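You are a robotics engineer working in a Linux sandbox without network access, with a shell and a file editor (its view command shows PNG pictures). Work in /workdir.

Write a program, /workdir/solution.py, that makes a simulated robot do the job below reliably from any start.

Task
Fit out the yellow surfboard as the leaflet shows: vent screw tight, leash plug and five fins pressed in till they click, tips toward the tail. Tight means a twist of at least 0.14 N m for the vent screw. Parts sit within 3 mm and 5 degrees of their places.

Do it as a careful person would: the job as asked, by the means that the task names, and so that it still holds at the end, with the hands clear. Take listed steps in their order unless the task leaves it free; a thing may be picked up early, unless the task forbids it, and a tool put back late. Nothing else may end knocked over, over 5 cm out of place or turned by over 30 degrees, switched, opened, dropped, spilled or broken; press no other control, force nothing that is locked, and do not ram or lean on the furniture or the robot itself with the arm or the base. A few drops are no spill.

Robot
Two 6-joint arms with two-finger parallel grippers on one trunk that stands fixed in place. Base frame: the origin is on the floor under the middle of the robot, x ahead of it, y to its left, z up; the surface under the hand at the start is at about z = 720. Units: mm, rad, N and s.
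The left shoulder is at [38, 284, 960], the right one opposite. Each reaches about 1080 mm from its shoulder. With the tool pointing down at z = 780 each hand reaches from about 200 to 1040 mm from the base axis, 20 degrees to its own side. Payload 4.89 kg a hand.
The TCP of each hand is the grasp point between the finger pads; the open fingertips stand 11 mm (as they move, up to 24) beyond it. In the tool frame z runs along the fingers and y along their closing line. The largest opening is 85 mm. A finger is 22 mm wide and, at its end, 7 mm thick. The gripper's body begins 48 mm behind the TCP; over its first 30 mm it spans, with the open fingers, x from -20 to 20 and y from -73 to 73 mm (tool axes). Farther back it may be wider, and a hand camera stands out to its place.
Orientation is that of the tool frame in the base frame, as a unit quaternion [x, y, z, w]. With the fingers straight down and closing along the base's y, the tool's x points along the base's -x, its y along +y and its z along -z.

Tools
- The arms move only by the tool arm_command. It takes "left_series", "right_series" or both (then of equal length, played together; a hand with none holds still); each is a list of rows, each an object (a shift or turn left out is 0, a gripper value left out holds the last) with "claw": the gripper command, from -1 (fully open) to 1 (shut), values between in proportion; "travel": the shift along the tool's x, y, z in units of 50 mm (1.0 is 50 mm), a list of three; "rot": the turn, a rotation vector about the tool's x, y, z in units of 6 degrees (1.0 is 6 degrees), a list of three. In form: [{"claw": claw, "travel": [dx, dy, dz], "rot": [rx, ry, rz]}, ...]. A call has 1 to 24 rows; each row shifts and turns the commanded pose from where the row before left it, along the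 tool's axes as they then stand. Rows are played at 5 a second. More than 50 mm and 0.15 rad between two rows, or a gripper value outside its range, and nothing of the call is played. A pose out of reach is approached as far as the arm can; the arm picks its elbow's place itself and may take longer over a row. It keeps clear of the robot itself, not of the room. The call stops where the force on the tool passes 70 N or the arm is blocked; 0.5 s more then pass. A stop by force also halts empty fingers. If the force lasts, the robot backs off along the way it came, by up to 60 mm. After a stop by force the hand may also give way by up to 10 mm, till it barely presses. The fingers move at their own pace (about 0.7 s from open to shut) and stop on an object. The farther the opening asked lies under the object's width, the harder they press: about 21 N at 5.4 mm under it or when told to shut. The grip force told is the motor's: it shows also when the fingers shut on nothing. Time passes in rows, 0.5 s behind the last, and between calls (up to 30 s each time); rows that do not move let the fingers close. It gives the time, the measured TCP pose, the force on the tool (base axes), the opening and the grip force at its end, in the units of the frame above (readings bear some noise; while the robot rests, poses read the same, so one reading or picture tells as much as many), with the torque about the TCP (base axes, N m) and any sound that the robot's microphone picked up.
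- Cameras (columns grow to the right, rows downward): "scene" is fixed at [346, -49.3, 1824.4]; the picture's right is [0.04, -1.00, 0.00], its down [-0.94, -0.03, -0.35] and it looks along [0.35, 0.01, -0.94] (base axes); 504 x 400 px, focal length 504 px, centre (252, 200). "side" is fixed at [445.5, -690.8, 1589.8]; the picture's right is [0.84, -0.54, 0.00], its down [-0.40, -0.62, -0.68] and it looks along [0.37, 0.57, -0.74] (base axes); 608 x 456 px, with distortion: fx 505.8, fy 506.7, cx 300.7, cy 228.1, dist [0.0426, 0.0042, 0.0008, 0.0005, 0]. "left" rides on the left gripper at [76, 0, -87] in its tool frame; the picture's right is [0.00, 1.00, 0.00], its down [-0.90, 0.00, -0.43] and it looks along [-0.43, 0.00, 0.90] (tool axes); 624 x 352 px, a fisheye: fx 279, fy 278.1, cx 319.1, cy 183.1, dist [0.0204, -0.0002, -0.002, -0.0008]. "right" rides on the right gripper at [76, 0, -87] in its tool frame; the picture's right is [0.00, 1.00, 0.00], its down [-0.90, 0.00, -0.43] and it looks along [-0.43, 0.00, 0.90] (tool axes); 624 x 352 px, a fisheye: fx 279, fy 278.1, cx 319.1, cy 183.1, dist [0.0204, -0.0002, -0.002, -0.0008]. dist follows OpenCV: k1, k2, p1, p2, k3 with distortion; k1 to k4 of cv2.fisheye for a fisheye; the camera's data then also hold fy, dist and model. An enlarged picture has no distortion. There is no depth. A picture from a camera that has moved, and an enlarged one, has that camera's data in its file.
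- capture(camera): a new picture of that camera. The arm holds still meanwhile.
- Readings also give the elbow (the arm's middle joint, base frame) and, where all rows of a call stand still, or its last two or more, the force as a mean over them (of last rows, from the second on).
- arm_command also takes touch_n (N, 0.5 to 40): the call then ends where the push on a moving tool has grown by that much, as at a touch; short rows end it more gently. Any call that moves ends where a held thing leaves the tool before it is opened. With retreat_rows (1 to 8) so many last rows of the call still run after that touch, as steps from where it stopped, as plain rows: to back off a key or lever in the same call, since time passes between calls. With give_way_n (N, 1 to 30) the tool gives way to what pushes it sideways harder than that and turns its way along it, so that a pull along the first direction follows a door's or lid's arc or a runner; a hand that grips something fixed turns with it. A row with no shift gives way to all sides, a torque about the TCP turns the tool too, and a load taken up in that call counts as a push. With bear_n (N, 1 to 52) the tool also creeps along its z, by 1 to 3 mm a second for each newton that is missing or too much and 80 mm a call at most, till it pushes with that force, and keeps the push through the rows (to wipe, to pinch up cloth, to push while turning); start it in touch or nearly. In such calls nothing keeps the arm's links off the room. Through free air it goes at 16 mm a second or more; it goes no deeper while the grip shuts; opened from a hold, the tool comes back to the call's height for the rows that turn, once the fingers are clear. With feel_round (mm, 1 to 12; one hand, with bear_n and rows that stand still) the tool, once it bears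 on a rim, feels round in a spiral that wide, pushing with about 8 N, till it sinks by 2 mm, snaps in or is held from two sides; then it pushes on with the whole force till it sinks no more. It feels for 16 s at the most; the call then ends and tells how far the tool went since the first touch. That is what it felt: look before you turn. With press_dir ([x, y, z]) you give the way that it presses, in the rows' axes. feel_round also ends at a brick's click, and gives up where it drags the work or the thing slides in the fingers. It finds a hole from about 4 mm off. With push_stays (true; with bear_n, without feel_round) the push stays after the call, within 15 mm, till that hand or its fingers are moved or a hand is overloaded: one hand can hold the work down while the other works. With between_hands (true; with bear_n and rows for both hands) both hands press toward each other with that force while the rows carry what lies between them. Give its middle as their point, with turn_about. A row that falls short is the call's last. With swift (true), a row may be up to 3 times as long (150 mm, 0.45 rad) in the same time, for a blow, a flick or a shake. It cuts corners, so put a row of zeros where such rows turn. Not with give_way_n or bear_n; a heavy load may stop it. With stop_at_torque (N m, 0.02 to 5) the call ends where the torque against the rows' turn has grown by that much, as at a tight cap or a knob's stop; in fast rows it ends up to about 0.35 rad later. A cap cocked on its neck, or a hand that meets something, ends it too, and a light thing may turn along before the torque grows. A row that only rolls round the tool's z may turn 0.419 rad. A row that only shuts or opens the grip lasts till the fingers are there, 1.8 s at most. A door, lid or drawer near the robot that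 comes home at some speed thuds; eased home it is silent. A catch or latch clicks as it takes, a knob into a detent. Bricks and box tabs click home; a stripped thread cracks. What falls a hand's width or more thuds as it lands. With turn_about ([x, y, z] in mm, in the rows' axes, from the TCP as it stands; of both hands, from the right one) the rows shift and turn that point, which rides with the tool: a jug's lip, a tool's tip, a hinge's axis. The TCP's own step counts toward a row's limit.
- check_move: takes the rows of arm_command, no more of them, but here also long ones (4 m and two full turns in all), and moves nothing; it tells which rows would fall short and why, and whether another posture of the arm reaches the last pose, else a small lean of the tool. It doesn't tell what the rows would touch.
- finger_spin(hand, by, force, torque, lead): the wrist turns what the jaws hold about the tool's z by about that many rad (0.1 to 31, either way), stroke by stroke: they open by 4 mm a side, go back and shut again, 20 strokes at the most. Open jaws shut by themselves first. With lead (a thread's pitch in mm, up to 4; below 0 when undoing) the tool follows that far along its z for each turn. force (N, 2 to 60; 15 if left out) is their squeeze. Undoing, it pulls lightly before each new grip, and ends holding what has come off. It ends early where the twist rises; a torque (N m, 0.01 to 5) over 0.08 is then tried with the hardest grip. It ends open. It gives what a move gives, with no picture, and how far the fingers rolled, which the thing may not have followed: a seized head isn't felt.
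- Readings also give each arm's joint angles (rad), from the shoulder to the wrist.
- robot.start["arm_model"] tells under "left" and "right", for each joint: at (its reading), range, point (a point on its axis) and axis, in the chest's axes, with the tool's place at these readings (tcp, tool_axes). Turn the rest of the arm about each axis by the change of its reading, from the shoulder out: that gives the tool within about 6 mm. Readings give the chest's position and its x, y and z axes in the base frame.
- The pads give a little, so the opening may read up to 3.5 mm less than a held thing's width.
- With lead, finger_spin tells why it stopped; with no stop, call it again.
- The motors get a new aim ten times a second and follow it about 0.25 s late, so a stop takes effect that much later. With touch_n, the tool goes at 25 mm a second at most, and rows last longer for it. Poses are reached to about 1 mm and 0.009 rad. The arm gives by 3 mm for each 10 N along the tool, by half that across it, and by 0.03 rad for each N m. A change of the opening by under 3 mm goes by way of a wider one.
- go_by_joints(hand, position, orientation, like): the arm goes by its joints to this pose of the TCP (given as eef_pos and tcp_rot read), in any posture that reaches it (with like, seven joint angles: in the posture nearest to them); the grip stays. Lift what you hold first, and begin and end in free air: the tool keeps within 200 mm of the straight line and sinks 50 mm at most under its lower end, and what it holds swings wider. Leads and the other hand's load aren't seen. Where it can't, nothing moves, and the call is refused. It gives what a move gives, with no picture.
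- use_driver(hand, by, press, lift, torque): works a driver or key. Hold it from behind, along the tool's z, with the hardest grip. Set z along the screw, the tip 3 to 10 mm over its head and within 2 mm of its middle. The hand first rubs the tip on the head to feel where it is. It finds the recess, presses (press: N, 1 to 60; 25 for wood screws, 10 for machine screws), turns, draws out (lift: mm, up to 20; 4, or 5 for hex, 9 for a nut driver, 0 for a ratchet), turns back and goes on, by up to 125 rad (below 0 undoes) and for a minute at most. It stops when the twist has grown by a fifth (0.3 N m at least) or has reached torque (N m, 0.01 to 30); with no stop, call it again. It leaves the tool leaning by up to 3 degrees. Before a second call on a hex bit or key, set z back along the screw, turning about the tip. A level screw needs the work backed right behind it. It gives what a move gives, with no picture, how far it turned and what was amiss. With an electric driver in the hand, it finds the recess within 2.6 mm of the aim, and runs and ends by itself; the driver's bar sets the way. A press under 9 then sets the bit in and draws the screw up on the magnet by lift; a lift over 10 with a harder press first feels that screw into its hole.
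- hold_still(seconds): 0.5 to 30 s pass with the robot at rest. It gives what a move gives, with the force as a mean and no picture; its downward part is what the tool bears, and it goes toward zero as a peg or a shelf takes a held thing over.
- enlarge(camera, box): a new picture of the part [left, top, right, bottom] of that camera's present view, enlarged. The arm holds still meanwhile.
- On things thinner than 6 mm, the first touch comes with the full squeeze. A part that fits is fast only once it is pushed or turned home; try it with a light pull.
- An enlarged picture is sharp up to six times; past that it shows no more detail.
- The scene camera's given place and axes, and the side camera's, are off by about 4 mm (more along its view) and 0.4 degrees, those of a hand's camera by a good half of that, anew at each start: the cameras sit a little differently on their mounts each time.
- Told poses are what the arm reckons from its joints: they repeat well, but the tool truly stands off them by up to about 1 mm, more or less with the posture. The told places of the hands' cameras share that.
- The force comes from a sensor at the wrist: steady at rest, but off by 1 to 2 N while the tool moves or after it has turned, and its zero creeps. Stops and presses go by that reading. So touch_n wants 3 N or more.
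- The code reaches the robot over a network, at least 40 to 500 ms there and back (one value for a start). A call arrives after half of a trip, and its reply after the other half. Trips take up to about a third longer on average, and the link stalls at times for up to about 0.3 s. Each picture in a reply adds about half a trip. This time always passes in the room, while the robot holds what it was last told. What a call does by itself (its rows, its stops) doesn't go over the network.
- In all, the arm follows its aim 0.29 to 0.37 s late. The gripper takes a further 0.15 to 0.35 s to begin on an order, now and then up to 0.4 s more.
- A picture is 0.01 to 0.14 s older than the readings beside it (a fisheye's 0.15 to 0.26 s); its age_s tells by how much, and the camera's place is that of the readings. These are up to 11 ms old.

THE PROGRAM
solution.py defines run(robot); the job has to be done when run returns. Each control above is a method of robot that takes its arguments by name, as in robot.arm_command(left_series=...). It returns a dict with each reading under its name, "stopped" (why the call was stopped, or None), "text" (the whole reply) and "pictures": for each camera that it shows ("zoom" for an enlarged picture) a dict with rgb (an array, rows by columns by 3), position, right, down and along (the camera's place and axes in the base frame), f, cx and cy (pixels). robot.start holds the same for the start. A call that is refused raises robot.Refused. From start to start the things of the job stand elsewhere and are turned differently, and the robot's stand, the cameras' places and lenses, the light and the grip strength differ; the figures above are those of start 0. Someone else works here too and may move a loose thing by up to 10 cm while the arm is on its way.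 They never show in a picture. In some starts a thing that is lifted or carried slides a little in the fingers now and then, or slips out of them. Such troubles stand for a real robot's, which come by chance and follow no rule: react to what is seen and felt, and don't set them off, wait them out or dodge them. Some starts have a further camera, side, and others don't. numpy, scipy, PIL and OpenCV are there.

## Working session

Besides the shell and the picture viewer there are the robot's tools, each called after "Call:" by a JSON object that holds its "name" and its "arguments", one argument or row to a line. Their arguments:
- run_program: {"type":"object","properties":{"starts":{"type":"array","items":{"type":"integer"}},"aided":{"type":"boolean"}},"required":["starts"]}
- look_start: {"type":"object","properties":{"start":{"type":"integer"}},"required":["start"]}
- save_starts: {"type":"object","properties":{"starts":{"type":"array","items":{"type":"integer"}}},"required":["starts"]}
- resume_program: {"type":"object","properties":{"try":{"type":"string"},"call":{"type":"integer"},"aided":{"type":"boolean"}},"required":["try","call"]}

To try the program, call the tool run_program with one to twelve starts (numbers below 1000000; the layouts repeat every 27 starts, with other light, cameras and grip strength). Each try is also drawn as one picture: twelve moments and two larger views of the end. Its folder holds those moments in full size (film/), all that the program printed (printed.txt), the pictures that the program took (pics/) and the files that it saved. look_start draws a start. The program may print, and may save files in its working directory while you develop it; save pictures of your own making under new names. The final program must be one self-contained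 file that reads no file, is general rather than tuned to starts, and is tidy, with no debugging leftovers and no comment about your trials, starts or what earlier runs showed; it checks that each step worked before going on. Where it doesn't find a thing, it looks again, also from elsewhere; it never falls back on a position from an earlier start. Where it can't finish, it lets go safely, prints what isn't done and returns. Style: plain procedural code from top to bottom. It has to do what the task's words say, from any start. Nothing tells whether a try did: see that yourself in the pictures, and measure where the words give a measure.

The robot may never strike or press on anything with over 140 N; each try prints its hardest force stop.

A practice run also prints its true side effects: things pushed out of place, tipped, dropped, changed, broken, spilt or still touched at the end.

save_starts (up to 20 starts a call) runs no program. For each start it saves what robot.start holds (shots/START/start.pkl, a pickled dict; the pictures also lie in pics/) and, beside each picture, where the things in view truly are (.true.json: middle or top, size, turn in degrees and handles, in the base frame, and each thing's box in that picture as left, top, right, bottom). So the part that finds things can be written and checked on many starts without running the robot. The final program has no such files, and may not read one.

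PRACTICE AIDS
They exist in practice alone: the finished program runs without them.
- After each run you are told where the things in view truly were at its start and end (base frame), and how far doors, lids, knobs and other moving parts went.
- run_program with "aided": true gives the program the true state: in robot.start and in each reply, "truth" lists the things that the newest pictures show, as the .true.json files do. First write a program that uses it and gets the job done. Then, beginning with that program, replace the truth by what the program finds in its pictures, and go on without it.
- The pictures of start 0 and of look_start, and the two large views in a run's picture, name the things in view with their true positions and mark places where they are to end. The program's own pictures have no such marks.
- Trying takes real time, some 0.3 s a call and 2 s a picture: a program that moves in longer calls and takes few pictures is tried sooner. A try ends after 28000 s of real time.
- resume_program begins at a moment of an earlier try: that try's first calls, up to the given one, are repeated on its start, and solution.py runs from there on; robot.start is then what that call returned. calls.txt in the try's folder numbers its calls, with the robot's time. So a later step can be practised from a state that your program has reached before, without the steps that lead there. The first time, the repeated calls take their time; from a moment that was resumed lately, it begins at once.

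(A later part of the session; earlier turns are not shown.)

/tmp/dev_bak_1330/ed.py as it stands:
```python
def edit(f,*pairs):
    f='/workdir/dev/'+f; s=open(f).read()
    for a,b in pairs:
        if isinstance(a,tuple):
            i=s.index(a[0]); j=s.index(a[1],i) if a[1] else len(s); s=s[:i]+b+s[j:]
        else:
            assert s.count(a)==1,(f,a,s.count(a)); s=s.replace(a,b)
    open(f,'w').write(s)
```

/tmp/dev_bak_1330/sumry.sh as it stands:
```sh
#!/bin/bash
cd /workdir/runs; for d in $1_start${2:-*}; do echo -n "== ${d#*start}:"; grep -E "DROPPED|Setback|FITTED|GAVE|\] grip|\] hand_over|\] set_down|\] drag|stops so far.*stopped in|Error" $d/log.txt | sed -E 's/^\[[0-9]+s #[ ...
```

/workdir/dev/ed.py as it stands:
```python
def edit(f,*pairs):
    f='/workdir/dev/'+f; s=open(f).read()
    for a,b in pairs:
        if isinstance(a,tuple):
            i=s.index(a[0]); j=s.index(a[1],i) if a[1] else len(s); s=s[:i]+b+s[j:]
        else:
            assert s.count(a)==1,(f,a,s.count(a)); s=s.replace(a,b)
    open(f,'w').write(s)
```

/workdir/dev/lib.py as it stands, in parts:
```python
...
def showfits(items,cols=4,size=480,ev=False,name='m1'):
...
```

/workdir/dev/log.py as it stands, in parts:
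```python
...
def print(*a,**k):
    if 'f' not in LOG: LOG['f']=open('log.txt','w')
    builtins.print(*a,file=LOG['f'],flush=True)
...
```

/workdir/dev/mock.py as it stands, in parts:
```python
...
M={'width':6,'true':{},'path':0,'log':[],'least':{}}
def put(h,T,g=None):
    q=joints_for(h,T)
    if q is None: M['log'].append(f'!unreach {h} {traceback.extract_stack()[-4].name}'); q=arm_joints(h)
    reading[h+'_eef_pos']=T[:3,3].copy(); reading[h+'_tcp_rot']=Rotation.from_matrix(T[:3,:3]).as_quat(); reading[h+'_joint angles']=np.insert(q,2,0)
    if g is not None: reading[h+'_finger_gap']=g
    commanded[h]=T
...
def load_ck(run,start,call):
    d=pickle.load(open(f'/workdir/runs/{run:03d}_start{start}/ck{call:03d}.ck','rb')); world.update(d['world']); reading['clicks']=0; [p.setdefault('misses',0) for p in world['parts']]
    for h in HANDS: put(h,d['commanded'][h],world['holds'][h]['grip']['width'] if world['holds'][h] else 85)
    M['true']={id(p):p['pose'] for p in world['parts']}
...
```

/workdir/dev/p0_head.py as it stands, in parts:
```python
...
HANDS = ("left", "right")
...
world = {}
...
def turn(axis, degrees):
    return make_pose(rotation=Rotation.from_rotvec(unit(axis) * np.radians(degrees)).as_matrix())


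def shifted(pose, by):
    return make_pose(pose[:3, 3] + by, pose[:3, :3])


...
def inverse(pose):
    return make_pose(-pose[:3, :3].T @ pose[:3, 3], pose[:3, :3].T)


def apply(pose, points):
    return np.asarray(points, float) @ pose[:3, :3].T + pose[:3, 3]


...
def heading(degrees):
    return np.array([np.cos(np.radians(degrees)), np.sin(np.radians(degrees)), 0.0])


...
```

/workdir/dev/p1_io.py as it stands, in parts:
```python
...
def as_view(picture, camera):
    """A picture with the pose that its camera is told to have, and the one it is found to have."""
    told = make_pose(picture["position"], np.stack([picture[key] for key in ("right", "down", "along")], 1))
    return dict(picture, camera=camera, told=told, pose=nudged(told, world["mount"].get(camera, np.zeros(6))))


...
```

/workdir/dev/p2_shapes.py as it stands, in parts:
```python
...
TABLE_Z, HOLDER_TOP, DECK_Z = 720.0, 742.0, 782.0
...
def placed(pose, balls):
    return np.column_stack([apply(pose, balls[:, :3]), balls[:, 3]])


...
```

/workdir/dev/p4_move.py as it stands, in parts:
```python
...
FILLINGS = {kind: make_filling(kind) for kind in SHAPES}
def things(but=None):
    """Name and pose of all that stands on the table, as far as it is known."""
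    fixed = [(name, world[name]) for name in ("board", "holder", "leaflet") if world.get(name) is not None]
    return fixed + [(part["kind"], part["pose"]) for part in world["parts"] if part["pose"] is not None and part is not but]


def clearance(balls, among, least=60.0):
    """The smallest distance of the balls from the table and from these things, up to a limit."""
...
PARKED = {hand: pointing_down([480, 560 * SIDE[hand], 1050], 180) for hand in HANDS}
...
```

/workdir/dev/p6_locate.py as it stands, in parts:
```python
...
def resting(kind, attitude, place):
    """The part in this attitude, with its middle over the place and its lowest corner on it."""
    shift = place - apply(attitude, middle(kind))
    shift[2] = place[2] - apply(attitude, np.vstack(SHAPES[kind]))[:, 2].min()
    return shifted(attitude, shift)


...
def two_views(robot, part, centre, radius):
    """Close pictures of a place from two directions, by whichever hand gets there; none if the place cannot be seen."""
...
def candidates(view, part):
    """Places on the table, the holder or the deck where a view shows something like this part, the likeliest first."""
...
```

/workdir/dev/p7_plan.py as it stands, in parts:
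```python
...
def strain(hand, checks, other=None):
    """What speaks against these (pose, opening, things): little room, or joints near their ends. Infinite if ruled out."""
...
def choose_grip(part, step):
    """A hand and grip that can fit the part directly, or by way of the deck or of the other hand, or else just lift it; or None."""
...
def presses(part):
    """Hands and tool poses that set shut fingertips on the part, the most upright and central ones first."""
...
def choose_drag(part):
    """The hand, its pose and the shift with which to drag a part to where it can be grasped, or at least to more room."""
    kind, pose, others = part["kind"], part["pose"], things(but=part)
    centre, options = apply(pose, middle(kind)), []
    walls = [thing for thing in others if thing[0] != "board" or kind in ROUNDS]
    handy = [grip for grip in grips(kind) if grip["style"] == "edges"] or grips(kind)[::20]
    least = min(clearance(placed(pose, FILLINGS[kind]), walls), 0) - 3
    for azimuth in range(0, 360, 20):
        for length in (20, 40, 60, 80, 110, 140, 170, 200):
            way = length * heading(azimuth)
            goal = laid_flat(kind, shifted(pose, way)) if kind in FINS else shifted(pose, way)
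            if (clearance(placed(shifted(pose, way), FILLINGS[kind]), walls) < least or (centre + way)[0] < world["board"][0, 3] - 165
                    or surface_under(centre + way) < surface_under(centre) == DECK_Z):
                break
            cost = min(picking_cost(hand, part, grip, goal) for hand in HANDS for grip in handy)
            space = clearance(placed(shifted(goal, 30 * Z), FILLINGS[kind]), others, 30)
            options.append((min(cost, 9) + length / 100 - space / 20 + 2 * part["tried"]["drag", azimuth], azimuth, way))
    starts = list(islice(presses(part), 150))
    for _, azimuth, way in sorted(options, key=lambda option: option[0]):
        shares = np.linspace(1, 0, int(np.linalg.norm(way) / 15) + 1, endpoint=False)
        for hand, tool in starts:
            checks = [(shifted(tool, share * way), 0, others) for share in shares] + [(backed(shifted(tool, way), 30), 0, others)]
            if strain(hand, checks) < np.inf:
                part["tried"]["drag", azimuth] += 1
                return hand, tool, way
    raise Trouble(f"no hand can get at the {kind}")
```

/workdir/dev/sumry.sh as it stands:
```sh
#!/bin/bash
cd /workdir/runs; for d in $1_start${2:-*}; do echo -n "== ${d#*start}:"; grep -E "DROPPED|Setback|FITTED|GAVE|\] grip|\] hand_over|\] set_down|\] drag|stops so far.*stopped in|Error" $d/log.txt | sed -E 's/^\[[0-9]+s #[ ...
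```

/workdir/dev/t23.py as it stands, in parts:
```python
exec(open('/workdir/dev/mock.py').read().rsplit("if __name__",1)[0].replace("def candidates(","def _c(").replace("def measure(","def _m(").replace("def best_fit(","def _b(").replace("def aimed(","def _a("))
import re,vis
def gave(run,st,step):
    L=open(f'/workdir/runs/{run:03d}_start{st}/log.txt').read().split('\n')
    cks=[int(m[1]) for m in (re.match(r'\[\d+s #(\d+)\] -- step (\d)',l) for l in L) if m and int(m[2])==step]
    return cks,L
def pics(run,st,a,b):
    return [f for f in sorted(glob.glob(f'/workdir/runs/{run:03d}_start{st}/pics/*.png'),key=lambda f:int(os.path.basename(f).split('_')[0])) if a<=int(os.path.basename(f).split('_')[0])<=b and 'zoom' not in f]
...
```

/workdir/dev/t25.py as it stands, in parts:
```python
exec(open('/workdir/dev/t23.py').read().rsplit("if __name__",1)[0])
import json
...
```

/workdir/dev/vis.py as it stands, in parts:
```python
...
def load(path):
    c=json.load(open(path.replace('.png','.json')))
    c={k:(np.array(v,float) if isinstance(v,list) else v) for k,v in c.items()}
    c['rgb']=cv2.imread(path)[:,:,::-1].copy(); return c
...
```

```bash
cd /workdir/dev; cat > t27.py <<'E'
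exec(open('/workdir/dev/t23.py').read().rsplit("if __name__",1)[0])
import json
def true_round(kind,P,yaw,tilt):
    A=turn(Z,yaw)@turn(Y,tilt); return resting(kind,A,np.array([P[0],P[1],TABLE_Z]))
for st,step,P,tilt in ((87,1,[778,56,733],60),(88,0,[732,24,731],48),(96,1,[668,59,733],60)):
    cks,L=gave(24,st,step); load_ck(24,st,cks[-2]); F=pics(24,st,cks[-2],cks[-1]); part=world['parts'][step]; print('==',st,apply(inverse(world['board']),P).round(),'holder',apply(inverse(world['board']),world['holder'][:3,3]).round())
    for h in HANDS: put(h,PARKED[h],85)
    for f in F[:7]:
        cam=f.split('_')[-1][:-4]; v=as_view(vis.load(f),cam); part['pose']=None
        C=candidates(v,part); print('  ',cam,[int(np.linalg.norm(c-P)) for c in C[:4]],end='')
    print()
    for yaw_ in range(0,360,90):
        load_ck(24,st,cks[-2]); part=world['parts'][step]
        part.update(pose=true_round(part['kind'],P,yaw_,tilt),sure=True); M['true'][id(part)]=part['pose']; t=time.time()
        V=two_views(None,part,np.array(P,float),40)
        c=choose_grip(part,step)
        if c: r=(c[0],c[1]['style'])
        else:
            try: r=choose_drag(part)[::2]
            except Trouble as e: r=str(e)
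        print('   ',yaw_,len(V),r,round(time.time()-t))
E
python3 t27.py
```

```text
== 87 [ 26.  48. -48.] holder [218. 100. -40.]
   right [7, 255, 232, 260]   scene [112, 226, 131, 226]   side [303, 140, 242, 86]   left [122, 217, 217, 148]   right [116, 9, 365, 222]   left [107, 119, 236, 170]   right [2, 254, 227, 227]
    0 2 no hand can get at the leash plug 10
    90 2 no hand can get at the leash plug 13
    180 2 no hand can get at the leash plug 11
    270 2 no hand can get at the leash plug 17
== 88 [  8. -98. -51.] holder [177.  -2. -41.]
   side [123, 151, 229, 268]   right [15, 141]   left [263]   right []   left [114, 196]   right [8, 141, 570]   scene []
    0 2 no hand can get at the vent screw 12
    90 2 no hand can get at the vent screw 14
    180 2 no hand can get at the vent screw 19
    270 2 no hand can get at the vent screw 14
== 96 [ 24. -62. -49.] holder [156.  26. -39.]
   side [256, 235, 187, 206]   right [104, 168, 164, 523]   right [219, 111, 159, 219]   right [106, 217, 182, 63]   left [212, 187, 144, 102]   left [186, 122, 102, 50]
    0 2 no hand can get at the leash plug 9
    90 2 no hand can get at the leash plug 11
    180 2 no hand can get at the leash plug 12
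    270 2 no hand can get at the leash plug 11
```

```bash
cd /workdir/runs; sed -n '/DROPPED large fin row 7\/24/,/GAVE UP 5/p' 024_start88/log.txt | grep -E "drag|follow|Setback" | cut -c1-170 | head -24;  sed -n '/DROPPED large fin row 7\/24/,/GAVE UP 5/p' 024_start88/log.txt | grep -E "fit" | cut -c1-200 | awk 'NR<=6 || NR%8==0'
```

```text
Setback: the large fin left the fingers.
[1544s #545] drag large fin right [888.3, -18.4, 762.1] yaw58 tilt160.0 [19.0, -7.0, 0.0] 3.0s
[1568s #550]    follow right 3 STOP  F[0.0, 1.0, 1.0] gap 0.0 16.1N clicks 4 
[1570s #551]    follow right FEEL   F[-3.0, 3.0, 7.0] gap 0.0 16.0N clicks 4 
[1588s #558] drag large fin right [884.1, -34.7, 766.4] yaw0 tilt180.0 [-19.0, -7.0, 0.0] 4.0s
[1615s #563]    follow right 3 STOP  F[1.0, 0.0, 1.0] gap 0.0 15.8N clicks 4 
[1617s #564]    follow right FEEL   F[4.0, 5.0, 8.0] gap 0.0 16.2N clicks 4 
[1636s #571] drag large fin right [888.1, -25.6, 763.3] yaw58 tilt160.0 [20.0, 0.0, 0.0] 3.6s
[1660s #575]    follow right 3 STOP  F[-0.0, 1.0, 0.0] gap 0.0 15.9N clicks 4 
[1662s #576]    follow right FEEL   F[-3.0, 1.0, 7.0] gap 0.0 16.0N clicks 4 
[1694s #587] drag large fin right [884.3, -36.1, 767.8] yaw0 tilt180.0 [-20.0, 0.0, 0.0] 4.6s
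[1727s #591]    follow right 3 STOP  F[0.0, 2.0, 1.0] gap 0.0 16.2N clicks 4 
[1729s #592]    follow right FEEL   F[2.0, 1.0, 5.0] gap 0.0 16.1N clicks 4 
[1750s #600] drag large fin right [892.6, -34.3, 766.6] yaw58 tilt160.0 [19.0, 7.0, 0.0] 5.8s
[1778s #604]    follow right 3 STOP  F[0.0, 0.0, 0.0] gap 0.0 16.8N clicks 4 
[1780s #605]    follow right FEEL   F[-3.0, -0.0, 5.0] gap 0.0 16.2N clicks 4 
[1801s #612] drag large fin right [889.7, -38.2, 769.6] yaw0 tilt180.0 [-19.0, 7.0, 0.0] 4.8s
[1827s #616]    follow right 3 STOP  F[0.0, 0.0, 1.0] gap 0.0 16.1N clicks 4 
[1830s #617]    follow right FEEL   F[2.0, -0.0, 5.0] gap 0.0 16.3N clicks 4 
[1851s #625] drag large fin right [872.9, -31.9, 768.0] yaw0 tilt180.0 [15.0, 13.0, 0.0] 5.4s
[1877s #629]    follow right 3 STOP  F[0.0, 0.0, 0.0] gap 0.0 16.4N clicks 4 
[1879s #630]    follow right FEEL   F[-1.0, -1.0, 2.0] gap 0.0 16.3N clicks 4 
[1929s #645] drag large fin right [883.7, -35.2, 769.5] yaw0 tilt180.0 [10.0, -17.0, 0.0] 3.6s
[1960s #650]    follow right 3 STOP  F[-1.0, 1.0, 1.0] gap 0.0 16.3N clicks 4 
[1544s #545]   fit v122_measure share 0.83 [863.7, -33.3, 741.2] yaw-68 tilt101.5 vs guess [-1.0, 4.4, 2.6] [10.8, -1.0, -2.9] 0.1s  TRUE [([907.0, -24.0, 732.0], -68.0, 101)]
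[1544s #545]   fit v123_measure share 0.45 [864.4, -39.2, 728.5] yaw-68 tilt89.9 vs guess [1.3, -5.7, 5.0] [-0.1, -0.1, 3.2] 0.1s  TRUE [([907.0, -24.0, 732.0], -68.0, 101)]
[1588s #558]   fit v124_measure share 0.90 [882.7, -41.2, 742.6] yaw-66 tilt101.4 vs guess [0.3, -1.8, 0.3] [-2.5, -1.0, 1.6] 0.2s  TRUE [([926.0, -30.0, 734.0], -66.0, 101)]
[1588s #558]   fit v125_measure share 0.32 [885.9, -47.2, 725.2] yaw-69 tilt90.0 vs guess [3.8, -5.8, 1.7] [-0.1, -0.1, 1.9] 0.1s  TRUE [([926.0, -30.0, 734.0], -66.0, 101)]
[1636s #571]   fit v126_measure share 0.88 [865.3, -42.5, 743.6] yaw-61 tilt103.7 vs guess [0.6, 3.8, -1.0] [-0.3, 2.4, 4.4] 0.1s  TRUE [([907.0, -29.0, 733.0], -61.0, 103)]
[1636s #571]   fit v127_measure share 0.34 [865.0, -46.7, 729.1] yaw-63 tilt89.9 vs guess [0.5, -3.8, 5.6] [-0.0, -0.1, 3.2] 0.1s  TRUE [([907.0, -29.0, 733.0], -61.0, 103)]
[1682s #583]   fit v129_measure share 0.49 [886.2, -47.8, 725.2] yaw-62 tilt90.0 vs guess [2.6, -3.6, 1.7] [-0.1, -0.1, 1.8] 0.1s  TRUE [([926.0, -27.0, 733.0], -59.0, 104)]
[1801s #612]   fit v137_measure share 0.49 [884.0, -39.7, 727.8] yaw-60 tilt90.0 vs guess [1.5, -4.4, 4.3] [-0.1, -0.1, 2.6] 0.1s  TRUE [([925.0, -19.0, 731.0], -59.0, 103)]
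[1929s #645]   fit v145_measure share 0.44 [883.6, -18.2, 724.2] yaw-58 tilt90.5 vs guess [2.2, -1.6, 0.7] [-0.2, 0.4, 3.2] 0.2s  TRUE [([923.0, 1.0, 730.0], -59.0, 98)]
[2037s #675]   fit v153_measure share 0.33 [878.7, -48.1, 724.0] yaw-59 tilt90.1 vs guess [1.8, -3.4, 0.5] [-0.1, 0.1, 0.8] 0.2s  TRUE [([918.0, -26.0, 732.0], -55.0, 105)]
[2176s #716]   fit v161_measure share 0.46 [865.5, -33.6, 727.3] yaw-54 tilt90.1 vs guess [1.5, -2.3, 3.8] [-0.0, 0.1, 1.4] 0.1s  TRUE [([905.0, -9.0, 730.0], -53.0, 102)]
```

```bash
cd /workdir/dev; cat > t28.py <<'E'
exec(open('/workdir/dev/t23.py').read().rsplit("if __name__",1)[0])
d=lv(24,88,124); P=d['result'][1]
load_ck(24,88,552); part=world['parts'][5]; part['pose']=P; kind=part['kind']; others=things(but=part)
print(pr(world['board']),pr(world['holder']),pr(P))
walls=[t for t in others if t[0]!='board']; least=min(clearance(placed(P,FILLINGS[kind]),walls),0)-3; print(least)
starts=list(islice(presses(part),150)); print(len(starts),Counter(h for h,t in starts))
for az in (-60,-40,-20,0,20,40,60,120,140,160,180,200):
    row=[]
    for L in (20,40,60,80,110,140,170,200):
        way=L*heading(az); c=clearance(placed(shifted(P,way),FILLINGS[kind]),walls)
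        shares=np.linspace(1,0,int(L/15)+1,endpoint=False)
        ok=sum(strain(h,[(shifted(t,s*way),0,others) for s in shares])<np.inf for h,t in starts[::3])
        row.append(f'{c:4.0f}/{ok:2d}')
    print(az,' '.join(row))
showfits([(24,88,124)],cols=2,size=420)
E
ls ../runs/024_start88/ck55*; python3 t28.py
```

```text
../runs/024_start88/ck552.ck
[829.9  32.2 781.7] x[ 0. -1.  0.] z[0. 0. 1.] [ 827.5 -145.1  741.4] x[-0.01 -1.    0.  ] z[-0.  0.  1.] [882.7 -41.2 742.6] x[ 0.38 -0.86  0.34] z[ 0.92  0.33 -0.2 ]
-6.152915007954462
150 Counter({'right': 86, 'left': 64})
-60   -7/10  -10/ 4  -15/ 0  -15/ 0  -15/ 0  -15/ 0  -19/ 0  -29/ 0
-40   -6/11   -8/ 0  -11/ 0  -14/ 0  -29/ 0  -32/ 0  -31/ 0  -31/ 0
-20   -3/24   -6/ 3  -11/ 1  -27/ 1  -32/ 0  -32/ 0  -33/ 0  -40/ 0
0   -1/25   -5/ 7  -18/ 4  -32/ 0  -31/ 0  -33/ 0  -36/ 0  -46/ 0
20   -1/18   -1/ 7  -17/ 3  -32/ 0  -31/ 0  -33/ 0  -36/ 0  -46/ 0
40   -1/ 5   -1/ 0  -11/ 0  -26/ 0  -32/ 0  -31/ 0  -33/ 0  -38/ 0
60   -1/ 6   -1/ 0   -1/ 0  -10/ 0  -26/ 0  -31/ 0  -31/ 0  -32/ 0
120   -1/ 9   -1/ 0   -1/ 0   -1/ 0   -1/ 0   -1/ 0   -1/ 0   -1/ 0
140   -1/16   -1/ 3   -1/ 0   -1/ 0   -1/ 0   -1/ 0   -1/ 0   -1/ 0
160   -1/29   -1/10   -1/ 5   -1/ 3   -1/ 0   -1/ 0   -1/ 0   -1/ 0
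180   -4/43   -4/40   -4/36   -4/36   -4/35   -4/35   -4/35   -4/35
200   -4/45   -7/25  -10/19  -11/20  -14/20  -14/20  -15/20  -14/20
```

View /workdir/dev/m1.png

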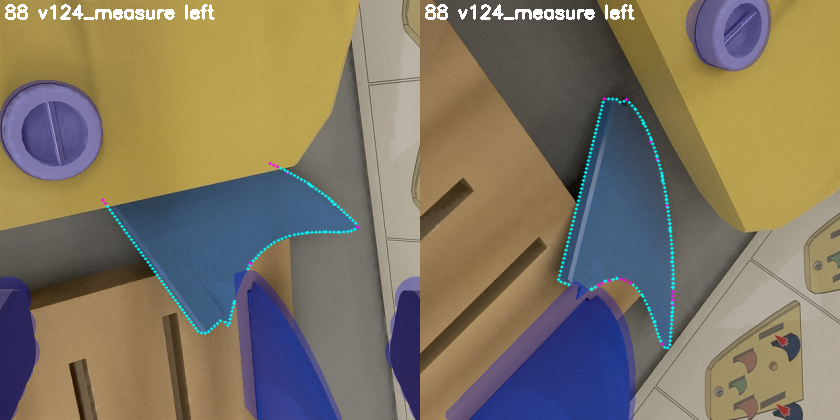

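```bash
cd /workdir/dev; python3 - <<'E'
from ed import edit
edit('p7_plan.py',
('''            options.append((min(cost, 9) + length / 100 - space / 20 + 2 * part["tried"]["drag", azimuth], azimuth, way))''',
'''            cost = min(cost + length / 100, 12 - length / 100) - space / 20
            options.append((cost + 2 * part["tried"]["drag", azimuth], azimuth, way))'''))
E
(timeout 560 python3 mock.py 0 5 6 7 9 10 12 > /tmp/m_a.txt 2>&1 &  timeout 560 python3 mock.py 15 18 19 20 21 25 > /tmp/m_b.txt 2>&1; wait); cat /tmp/m_a.txt /tmp/m_b.txt | cut -c1-260
```

```text
0 OK 302s cpu37 R:lean 15  c1.1 L:axial c0.1 | R:axial c0.1 | L: c1.3 | L: c0.9 | L: c1.1 | L: c0.9 | R: c0.6 |
5 OK 279s cpu24 L:axial c0.1 | R:axial c0.1 | L: c1.3 | L: c0.9 | L: c1.1 | L: c0.8 | L: c0.7 |
6 OK 287s cpu42 L:axial c0.1 | R:axial c0.1 | L: c1.3 | L: c0.9 | R: c1.2 | R: c1.7 L: c1.1 | R: c0.9 |
7 OK 281s cpu25 L:axial c0.1 | R:axial c0.1 | L: c1.3 | L: c0.9 | L: c1.1 | L: c1.1 | R: c0.9 (route l 37 4s watch) |
9 OK 329s cpu35 R:lean 180 c1.2 L:axial c0.1 !arms 2 grasp | R:lean 30  c1.2 L:axial c0.1 | L: c1.3 | L: c1.0 | L: c1.1 | L: c1.4 | R: c0.6 |
10 OK 304s cpu33 R:lean 180 c1.2 L:axial c0.1 !arms 2 grasp | L:axial c0.1 | L: c1.3 | L: c0.9 | L: c1.1 | L: c1.1 | R: c0.6 (route l 49 5s watch) |
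12 OK 263s cpu45 L:axial c0.1 | R:axial c0.1 | L: c1.3 | L: c0.9 | L: c1.1 | L: c0.9 | R: c0.6 (route l NONE 21s watch) <no clear way for the left hand> |
15 OK 297s cpu37 R:lean 180 c1.2 L:axial c0.1 !arms 2 grasp | R:axial c0.1 | L: c1.3 | L: c0.9 | L: c1.1 | L: c0.8 | L: c0.7 |
18 OK 301s cpu43 L:axial c0.1 | R:axial c0.1 | L: c1.3 | L: c1.0 | R: c1.2 | R: c1.7 L: c1.1 | R: c0.9 (route l 38 4s watch) |
19 OK 283s cpu28 L:axial c0.1 | L:axial c0.1 | L: c1.3 | L: c0.9 | L: c1.1 | L: c0.9 | R: c0.6 (route l 34 3s watch) |
20 OK 327s cpu31 L:axial c0.1 | R:lean 120 c1.6 L:axial c0.1 | L: c1.3 | L: c1.0 | R: c1.2 | L: c1.1 | R: c0.6 (route l 37 3s watch) |
21 OK 308s cpu43 R:axial c0.1 L:axial c0.1 | R:axial c0.1 | L: c1.3 | L: c1.1 | R: c1.1 (route l 32 3s watch) | R: c2.1 L: c0.9 | R: c1.3 |
25 OK 312s cpu30 L:axial c0.1 | L:lean 60  c1.4 R:axial c0.1 | L: c1.3 | L: c0.9 | L: c1.1 | L: c0.9 | R: c0.9 |
```

```bash
cd /workdir; grep -n "12 - length" dev/p7_plan.py
dev/mk log; ls runs | tail -3
```

```text
270:            cost = min(cost + length / 100, 12 - length / 100) - space / 20
2141 solution.py
024_start93
024_start96
024_start99
```

Call:
{"name": "run_program", "arguments": {
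  "starts": [108,109,110,111,112,113,114,115,116,117,118,119]
}}

```text
start 108: the program ran to its end; ended at 730 s after 238 calls; force stops 0; side effects: none; picture: runs/025_start108/film.png
truly, at the start (base frame, mm): large fin middle [840.0, -178.0, 786.0], turned -92.0 degrees; large fin middle [790.0, -177.0, 786.0], turned -92.0 degrees; medium fin middle [740.0, -175.0, 777.0], turned -92.0 degrees; medium fin middle [690.0, -174.0, 777.0], turned -92.0 degrees; small fin middle [640.0, -171.0, 765.0], turned -92.0 degrees; leash plug middle [637.0, -351.0, 732.0], turned -138.0 degrees; vent screw middle [946.0, -121.0, 732.0], turned 180.0 degrees; fin holder middle [740.0, -196.0, 731.0], turned -92.0 degrees
truly, at the end (base frame, mm): large fin middle [635.0, 215.0, 826.0], turned -90.0 degrees; large fin middle [925.0, 215.0, 826.0], turned -90.0 degrees; medium fin middle [682.0, 91.0, 818.0], turned -90.0 degrees; medium fin middle [878.0, 91.0, 818.0], turned -90.0 degrees; small fin middle [780.0, 62.0, 805.0], turned -90.0 degrees; leash plug middle [780.0, -18.0, 780.0], turned -90.0 degrees; vent screw middle [780.0, 220.0, 783.0], turned -153.0 degrees
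RESULT [1, 1, 1, 1, 1, 1, 1] real 1163

start 109: the program ran to its end; ended at 692 s after 237 calls; force stops 0; side effects: none; picture: runs/025_start109/film.png
truly, at the start (base frame, mm): large fin middle [825.0, -103.0, 786.0], turned -95.0 degrees; large fin middle [775.0, -99.0, 786.0], turned -95.0 degrees; medium fin middle [725.0, -94.0, 777.0], turned -95.0 degrees; medium fin middle [675.0, -90.0, 777.0], turned -95.0 degrees; small fin middle [625.0, -84.0, 765.0], turned -95.0 degrees; leash plug middle [617.0, 48.0, 732.0], turned -71.0 degrees; vent screw middle [934.0, -127.0, 732.0], turned -52.0 degrees; fin holder middle [723.0, -114.0, 731.0], turned -95.0 degrees
truly, at the end (base frame, mm): large fin middle [635.0, 315.0, 826.0], turned -90.0 degrees; large fin middle [925.0, 315.0, 826.0], turned -90.0 degrees; medium fin middle [682.0, 191.0, 818.0], turned -90.0 degrees; medium fin middle [878.0, 191.0, 818.0], turned -90.0 degrees; small fin middle [780.0, 162.0, 805.0], turned -90.0 degrees; leash plug middle [780.0, 82.0, 780.0], turned -90.0 degrees; vent screw middle [780.0, 320.0, 783.0], turned 149.0 degrees
RESULT [1, 1, 1, 1, 1, 1, 1] real 1116

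start 110: the program ran to its end; ended at 708 s after 245 calls; force stops 0; side effects: none; picture: runs/025_start110/film.png
truly, at the start (base frame, mm): large fin middle [815.0, -163.0, 786.0], turned -97.0 degrees; large fin middle [766.0, -157.0, 786.0], turned -97.0 degrees; medium fin middle [716.0, -150.0, 777.0], turned -97.0 degrees; medium fin middle [667.0, -143.0, 777.0], turned -97.0 degrees; small fin middle [617.0, -136.0, 765.0], turned -97.0 degrees; leash plug middle [617.0, 55.0, 732.0], turned -109.0 degrees; vent screw middle [888.0, -135.0, 732.0], turned -132.0 degrees; fin holder middle [714.0, -170.0, 731.0], turned -97.0 degrees
truly, at the end (base frame, mm): large fin middle [635.0, 265.0, 826.0], turned -90.0 degrees; large fin middle [925.0, 265.0, 826.0], turned -90.0 degrees; medium fin middle [682.0, 141.0, 818.0], turned -90.0 degrees; medium fin middle [878.0, 141.0, 818.0], turned -90.0 degrees; small fin middle [780.0, 112.0, 805.0], turned -91.0 degrees; leash plug middle [780.0, 32.0, 780.0], turned -91.0 degrees; vent screw middle [780.0, 270.0, 783.0], turned -135.0 degrees
RESULT [1, 1, 1, 1, 1, 1, 1] real 1105

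start 111: the program ran to its end; ended at 1029 s after 352 calls; force stops 0; side effects: none; picture: runs/025_start111/film.png
truly, at the start (base frame, mm): large fin middle [887.0, -59.0, 786.0], turned -92.0 degrees; large fin middle [837.0, -58.0, 786.0], turned -92.0 degrees; medium fin middle [787.0, -56.0, 777.0], turned -92.0 degrees; medium fin middle [737.0, -54.0, 777.0], turned -92.0 degrees; small fin middle [687.0, -52.0, 765.0], turned -92.0 degrees; leash plug middle [599.0, -8.0, 732.0], turned -52.0 degrees; vent screw middle [889.0, -260.0, 732.0], turned 68.0 degrees; fin holder middle [786.0, -76.0, 731.0], turned -92.0 degrees
truly, at the end (base frame, mm): large fin middle [635.0, 315.0, 826.0], turned -90.0 degrees; large fin middle [925.0, 315.0, 826.0], turned -90.0 degrees; medium fin middle [682.0, 191.0, 818.0], turned -90.0 degrees; medium fin middle [878.0, 191.0, 818.0], turned -90.0 degrees; small fin middle [780.0, 162.0, 805.0], turned -90.0 degrees; leash plug middle [780.0, 82.0, 780.0], turned -90.0 degrees; vent screw middle [780.0, 320.0, 783.0], turned 117.0 degrees
RESULT [1, 1, 1, 1, 1, 1, 1] real 1492

start 112: the program ran to its end; ended at 819 s after 282 calls; force stops 0; side effects: none; picture: runs/025_start112/film.png
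truly, at the start (base frame, mm): large fin middle [951.0, -96.0, 786.0], turned -95.0 degrees; large fin middle [901.0, -92.0, 786.0], turned -95.0 degrees; medium fin middle [851.0, -87.0, 777.0], turned -95.0 degrees; medium fin middle [801.0, -83.0, 777.0], turned -95.0 degrees; small fin middle [751.0, -78.0, 765.0], turned -95.0 degrees; leash plug middle [633.0, -224.0, 732.0], turned 35.0 degrees; vent screw middle [689.0, -313.0, 732.0], turned -39.0 degrees
truly, at the end (base frame, mm): large fin middle [635.0, 265.0, 826.0], turned -90.0 degrees; large fin middle [925.0, 265.0, 826.0], turned -90.0 degrees; medium fin middle [682.0, 141.0, 818.0], turned -90.0 degrees; medium fin middle [878.0, 141.0, 818.0], turned -90.0 degrees; small fin middle [780.0, 112.0, 805.0], turned -90.0 degrees; leash plug middle [780.0, 32.0, 780.0], turned -91.0 degrees; vent screw middle [780.0, 270.0, 783.0], turned -107.0 degrees
RESULT [1, 1, 1, 1, 1, 1, 1] real 1283

start 113: the program ran to its end; ended at 850 s after 295 calls; force stops 0; side effects: none; picture: runs/025_start113/film.png
truly, at the start (base frame, mm): large fin middle [894.0, 1.0, 786.0], turned -92.0 degrees; large fin middle [844.0, 3.0, 786.0], turned -92.0 degrees; medium fin middle [794.0, 5.0, 777.0], turned -92.0 degrees; medium fin middle [744.0, 7.0, 777.0], turned -92.0 degrees; small fin middle [694.0, 9.0, 765.0], turned -92.0 degrees; leash plug middle [636.0, -203.0, 732.0], turned 81.0 degrees; vent screw middle [627.0, 68.0, 732.0], turned 122.0 degrees; fin holder middle [793.0, -16.0, 731.0], turned -92.0 degrees
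truly, at the end (base frame, mm): large fin middle [585.0, 365.0, 826.0], turned -90.0 degrees; large fin middle [875.0, 365.0, 826.0], turned -90.0 degrees; medium fin middle [632.0, 241.0, 818.0], turned -89.0 degrees; medium fin middle [828.0, 241.0, 818.0], turned -90.0 degrees; small fin middle [730.0, 212.0, 805.0], turned -90.0 degrees; leash plug middle [730.0, 132.0, 781.0], turned 89.0 degrees; vent screw middle [730.0, 370.0, 783.0], turned 90.0 degrees; wind scoop middle [651.0, -799.0, 775.0], turned 90.0 degrees; wind scoop middle [726.0, -799.0, 775.0], turned 90.0 degrees
RESULT [1, 1, 1, 1, 1, 1, 1] real 1313

start 114: the program ran to its end; ended at 689 s after 219 calls; force stops 0; side effects: none; picture: runs/025_start114/film.png
truly, at the start (base frame, mm): large fin middle [931.0, -128.0, 786.0], turned -97.0 degrees; large fin middle [882.0, -122.0, 786.0], turned -97.0 degrees; medium fin middle [832.0, -116.0, 777.0], turned -97.0 degrees; medium fin middle [782.0, -110.0, 777.0], turned -97.0 degrees; small fin middle [733.0, -103.0, 765.0], turned -97.0 degrees; leash plug middle [651.0, -129.0, 732.0], turned 84.0 degrees; vent screw middle [551.0, -241.0, 732.0], turned -28.0 degrees
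truly, at the end (base frame, mm): large fin middle [585.0, 315.0, 826.0], turned -90.0 degrees; large fin middle [875.0, 315.0, 826.0], turned -90.0 degrees; medium fin middle [632.0, 191.0, 818.0], turned -90.0 degrees; medium fin middle [828.0, 191.0, 818.0], turned -90.0 degrees; small fin middle [730.0, 162.0, 805.0], turned -90.0 degrees; leash plug middle [730.0, 82.0, 780.0], turned 89.0 degrees; vent screw middle [730.0, 320.0, 783.0], turned -15.0 degrees; wind scoop middle [651.0, -849.0, 775.0], turned 90.0 degrees
RESULT [1, 1, 1, 1, 1, 1, 1] real 1110

start 115: the program ran to its end; ended at 656 s after 215 calls; force stops 0; side effects: none; picture: runs/025_start115/film.png
truly, at the start (base frame, mm): large fin middle [928.0, -127.0, 786.0], turned -90.0 degrees; large fin middle [878.0, -126.0, 786.0], turned -90.0 degrees; medium fin middle [828.0, -125.0, 777.0], turned -90.0 degrees; medium fin middle [778.0, -125.0, 777.0], turned -90.0 degrees; small fin middle [728.0, -123.0, 765.0], turned -90.0 degrees; leash plug middle [803.0, -295.0, 732.0], turned -16.0 degrees; vent screw middle [674.0, -168.0, 732.0], turned -153.0 degrees; fin holder middle [828.0, -146.0, 731.0], turned -90.0 degrees
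truly, at the end (base frame, mm): large fin middle [685.0, 265.0, 826.0], turned -90.0 degrees; large fin middle [975.0, 265.0, 826.0], turned -89.0 degrees; medium fin middle [732.0, 141.0, 818.0], turned -90.0 degrees; medium fin middle [928.0, 141.0, 818.0], turned -90.0 degrees; small fin middle [830.0, 112.0, 805.0], turned -90.0 degrees; leash plug middle [830.0, 32.0, 780.0], turned -90.0 degrees; vent screw middle [830.0, 270.0, 783.0], turned -127.0 degrees
RESULT [1, 1, 1, 1, 1, 1, 1] real 1047

start 116: the program ran to its end; ended at 680 s after 230 calls; force stops 0; side effects: none; picture: runs/025_start116/film.png
truly, at the start (base frame, mm): large fin middle [834.0, -54.0, 786.0], turned -77.0 degrees; large fin middle [785.0, -64.0, 786.0], turned -78.0 degrees; medium fin middle [736.0, -73.0, 777.0], turned -78.0 degrees; medium fin middle [687.0, -84.0, 777.0], turned -78.0 degrees; small fin middle [638.0, -94.0, 765.0], turned -78.0 degrees; leash plug middle [681.0, -333.0, 732.0], turned 122.0 degrees; vent screw middle [950.0, -175.0, 732.0], turned 70.0 degrees; fin holder middle [740.0, -94.0, 731.0], turned -78.0 degrees
truly, at the end (base frame, mm): large fin middle [635.0, 265.0, 826.0], turned -90.0 degrees; large fin middle [925.0, 265.0, 826.0], turned -90.0 degrees; medium fin middle [682.0, 141.0, 818.0], turned -90.0 degrees; medium fin middle [878.0, 141.0, 818.0], turned -90.0 degrees; small fin middle [780.0, 112.0, 805.0], turned -90.0 degrees; leash plug middle [780.0, 32.0, 781.0], turned 90.0 degrees; vent screw middle [780.0, 270.0, 783.0], turned -140.0 degrees
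RESULT [1, 1, 1, 1, 1, 1, 1] real 1113

start 117: the program ran to its end; ended at 1157 s after 354 calls; force stops 0; side effects: none; picture: runs/025_start117/film.png
truly, at the start (base frame, mm): large fin middle [895.0, -135.0, 786.0], turned -69.0 degrees; large fin middle [848.0, -153.0, 786.0], turned -69.0 degrees; medium fin middle [801.0, -171.0, 777.0], turned -69.0 degrees; medium fin middle [755.0, -189.0, 777.0], turned -69.0 degrees; small fin middle [708.0, -206.0, 765.0], turned -69.0 degrees; leash plug middle [1023.0, -187.0, 732.0], turned 176.0 degrees; vent screw middle [617.0, -199.0, 732.0], turned -180.0 degrees; fin holder middle [809.0, -190.0, 731.0], turned -69.0 degrees
truly, at the end (base frame, mm): large fin middle [685.0, 215.0, 826.0], turned -90.0 degrees; large fin middle [975.0, 215.0, 826.0], turned -90.0 degrees; medium fin middle [732.0, 91.0, 818.0], turned -90.0 degrees; medium fin middle [928.0, 91.0, 818.0], turned -90.0 degrees; small fin middle [830.0, 62.0, 805.0], turned -90.0 degrees; leash plug middle [830.0, -18.0, 781.0], turned 90.0 degrees; vent screw middle [830.0, 220.0, 783.0], turned 151.0 degrees
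RESULT [1, 1, 1, 1, 1, 1, 1] real 1741

start 118: the program ran to its end; ended at 865 s after 319 calls; force stops 0; side effects: none; picture: runs/025_start118/film.png
truly, at the start (base frame, mm): large fin middle [859.0, -203.0, 786.0], turned -106.0 degrees; large fin middle [810.0, -189.0, 786.0], turned -106.0 degrees; medium fin middle [763.0, -175.0, 777.0], turned -106.0 degrees; medium fin middle [715.0, -161.0, 777.0], turned -106.0 degrees; small fin middle [667.0, -146.0, 765.0], turned -106.0 degrees; leash plug middle [884.0, 15.0, 732.0], turned -27.0 degrees; vent screw middle [620.0, -317.0, 732.0], turned 158.0 degrees; fin holder middle [757.0, -195.0, 731.0], turned -106.0 degrees
truly, at the end (base frame, mm): large fin middle [585.0, 265.0, 826.0], turned -90.0 degrees; large fin middle [875.0, 265.0, 826.0], turned -90.0 degrees; medium fin middle [632.0, 141.0, 818.0], turned -90.0 degrees; medium fin middle [828.0, 141.0, 818.0], turned -90.0 degrees; small fin middle [730.0, 112.0, 805.0], turned -90.0 degrees; leash plug middle [730.0, 32.0, 781.0], turned 89.0 degrees; vent screw middle [730.0, 270.0, 783.0], turned -66.0 degrees
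RESULT [1, 1, 1, 1, 1, 1, 1] real 1473

start 119: the program ran to its end; ended at 887 s after 269 calls; force stops 0; side effects: none; picture: runs/025_start119/film.png
truly, at the start (base frame, mm): large fin middle [847.0, -90.0, 786.0], turned -74.0 degrees; large fin middle [799.0, -104.0, 786.0], turned -74.0 degrees; medium fin middle [750.0, -117.0, 777.0], turned -74.0 degrees; medium fin middle [702.0, -130.0, 777.0], turned -74.0 degrees; small fin middle [654.0, -143.0, 765.0], turned -74.0 degrees; leash plug middle [655.0, -345.0, 732.0], turned 42.0 degrees; vent screw middle [970.0, -120.0, 732.0], turned -52.0 degrees; fin holder middle [756.0, -137.0, 731.0], turned -74.0 degrees
truly, at the end (base frame, mm): large fin middle [635.0, 265.0, 826.0], turned -90.0 degrees; large fin middle [925.0, 265.0, 826.0], turned -90.0 degrees; medium fin middle [682.0, 141.0, 818.0], turned -90.0 degrees; medium fin middle [878.0, 141.0, 818.0], turned -90.0 degrees; small fin middle [780.0, 112.0, 805.0], turned -90.0 degrees; leash plug middle [780.0, 32.0, 780.0], turned -90.0 degrees; vent screw middle [780.0, 270.0, 783.0], turned 116.0 degrees
RESULT [1, 1, 1, 1, 1, 1, 1] real 1280
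```

```bash
cd /workdir/dev; ./sumry.sh 025 | cut -c1-500; cd ../runs; for d in 025_*; do echo -n "${d#*start}: clicks $(grep -o 'clicks [0-9]*' $d/log.txt | tail -1 | cut -d' ' -f2) feel $(grep -c FEEL $d/log.txt) "; grep "spin" $d/log.txt | tail -1 | cut -c1-330; done
```

```text
== 108: R lean 15 -1 7 0 w27 SD LOST R lean 180 1 4 0 w27 HO =0 R =1 L =2 L =3 L =4 L =5 R =6
== 109: R lean 15 -1 7 0 w27 SD L =0 R =1 L =2 L =3 L =4 L =5 L =6
== 110: R SD L =0 R !is not where it was seen. R =1 L =2 L =3 L =4 L =5 R =6
== 111: R SD L LOST L =0 !is nowhere to be seen. R !is not where it was seen. R =1 L =2 L =3 L =4 L =5 L =6
== 112: R SD L =0 R =1 L =2 L =3 R =4 L =5 R !no hand can get at the. L =6
== 113: L =0 R =1 L =2 L =3 L =4 L =5 2x L R =6
== 114: L =0 R =1 L =2 L =3 R =4 L =5 R =6
== 115: L =0 R =1 L =2 L =3 L =4 L =5 R =6
== 116: R lean 15 -1 7 0 w27 SD L =0 R =1 L =2 L =3 L =4 L =5 R =6
== 117: R lean 180 -1 4 0 w27 HO =0 R lean 30 -1 7 0 w32 SD L =1 L =2 L =3 L =4 L !sits badly in fingers. 2x HO !sits badly in fingers. 2x HO !sits badly in fingers. 2x HO =5 R =6
== 118: R lean 180 1 4 0 w27 HO =0 R lean 45 -1 4 0 w32 !fingers missed the. R !is not where it was seen. L =1 L !sits badly in fingers. HO =2 L =3 L =4 L =5 R !does not find its socket. =6
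== 119: R lean 15 -1 7 0 w27 SD L lean 45 1 7 0 w27 SD L =0 R =1 L !is not where it was seen. L =2 L =3 L =4 L =5 R =6
108: clicks 6 feel 1 [384s #84]   spin off [2.1, -0.3, 1.0] F[-0.0, -0.0, -0.0] gap 40.7 0.1N clicks 0 ['fingers rolled: 3.473', 'strokes: 4', 'stopped: the twist at the wrist rose to the torque asked for']
109: clicks 6 feel 1 [350s #76]   spin off [0.9, -0.0, -2.0] F[0.0, 0.0, -1.0] gap 41.2 0.1N clicks 0 ['fingers rolled: 3.508', 'strokes: 4', 'stopped: the twist at the wrist rose to the torque asked for']
110: clicks 6 feel 1 [335s #73]   spin off [-0.4, 0.2, 1.5] F[0.0, 0.0, 0.0] gap 40.3 0.0N clicks 0 ['fingers rolled: 3.543', 'strokes: 4', 'stopped: the twist at the wrist rose to the torque asked for']
111: clicks 6 feel 1 [461s #113]   spin off [-0.1, 0.2, -0.8] F[-0.0, 0.0, -0.0] gap 40.8 0.0N clicks 0 ['fingers rolled: 3.595', 'strokes: 4', 'stopped: the twist at the wrist rose to the torque asked for']
112: clicks 6 feel 3 [361s #81]   spin off [0.6, 0.2, 2.5] F[-1.0, 1.0, 0.0] gap 40.8 0.0N clicks 0 ['fingers rolled: 3.526', 'strokes: 4', 'stopped: the twist at the wrist rose to the torque asked for']
113: clicks 6 feel 5 [317s #60]   spin off [-0.5, -0.2, -1.1] F[0.0, -0.0, -1.0] gap 40.8 0.0N clicks 0 ['fingers rolled: 3.176', 'strokes: 4', 'stopped: the twist at the wrist rose to the torque asked for']
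114: clicks 6 feel 3 [319s #60]   spin off [0.8, -0.0, 1.7] F[-0.0, -0.0, 0.0] gap 41.2 0.1N clicks 0 ['fingers rolled: 3.508', 'strokes: 4', 'stopped: the twist at the wrist rose to the torque asked for']
115: clicks 6 feel 2 [312s #58]   spin off [-0.9, -0.0, 1.0] F[-1.0, -0.0, 0.0] gap 40.8 0.1N clicks 0 ['fingers rolled: 3.159', 'strokes: 4', 'stopped: the twist at the wrist rose to the torque asked for']
116: clicks 6 feel 1 [358s #76]   spin off [-0.4, 0.1, -0.5] F[0.0, -1.0, -0.0] gap 40.7 0.1N clicks 0 ['fingers rolled: 3.491', 'strokes: 4', 'stopped: the twist at the wrist rose to the torque asked for']
117: clicks 6 feel 3 [384s #73]   spin off [-1.2, 0.2, -0.1] F[0.0, 0.0, -0.0] gap 40.9 0.0N clicks 0 ['fingers rolled: 3.159', 'strokes: 4', 'stopped: the twist at the wrist rose to the torque asked for']
118: clicks 6 feel 4 [324s #71]   spin off [0.1, 0.2, 2.0] F[0.0, -0.0, 0.0] gap 40.8 0.0N clicks 0 ['fingers rolled: 3.508', 'strokes: 4', 'stopped: the twist at the wrist rose to the torque asked for']
119: clicks 6 feel 2 [459s #98]   spin off [-2.0, 0.4, 1.1] F[0.0, -0.0, -1.0] gap 40.8 0.0N clicks 0 ['fingers rolled: 3.578', 'strokes: 4', 'stopped: the twist at the wrist rose to the torque asked for']
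```

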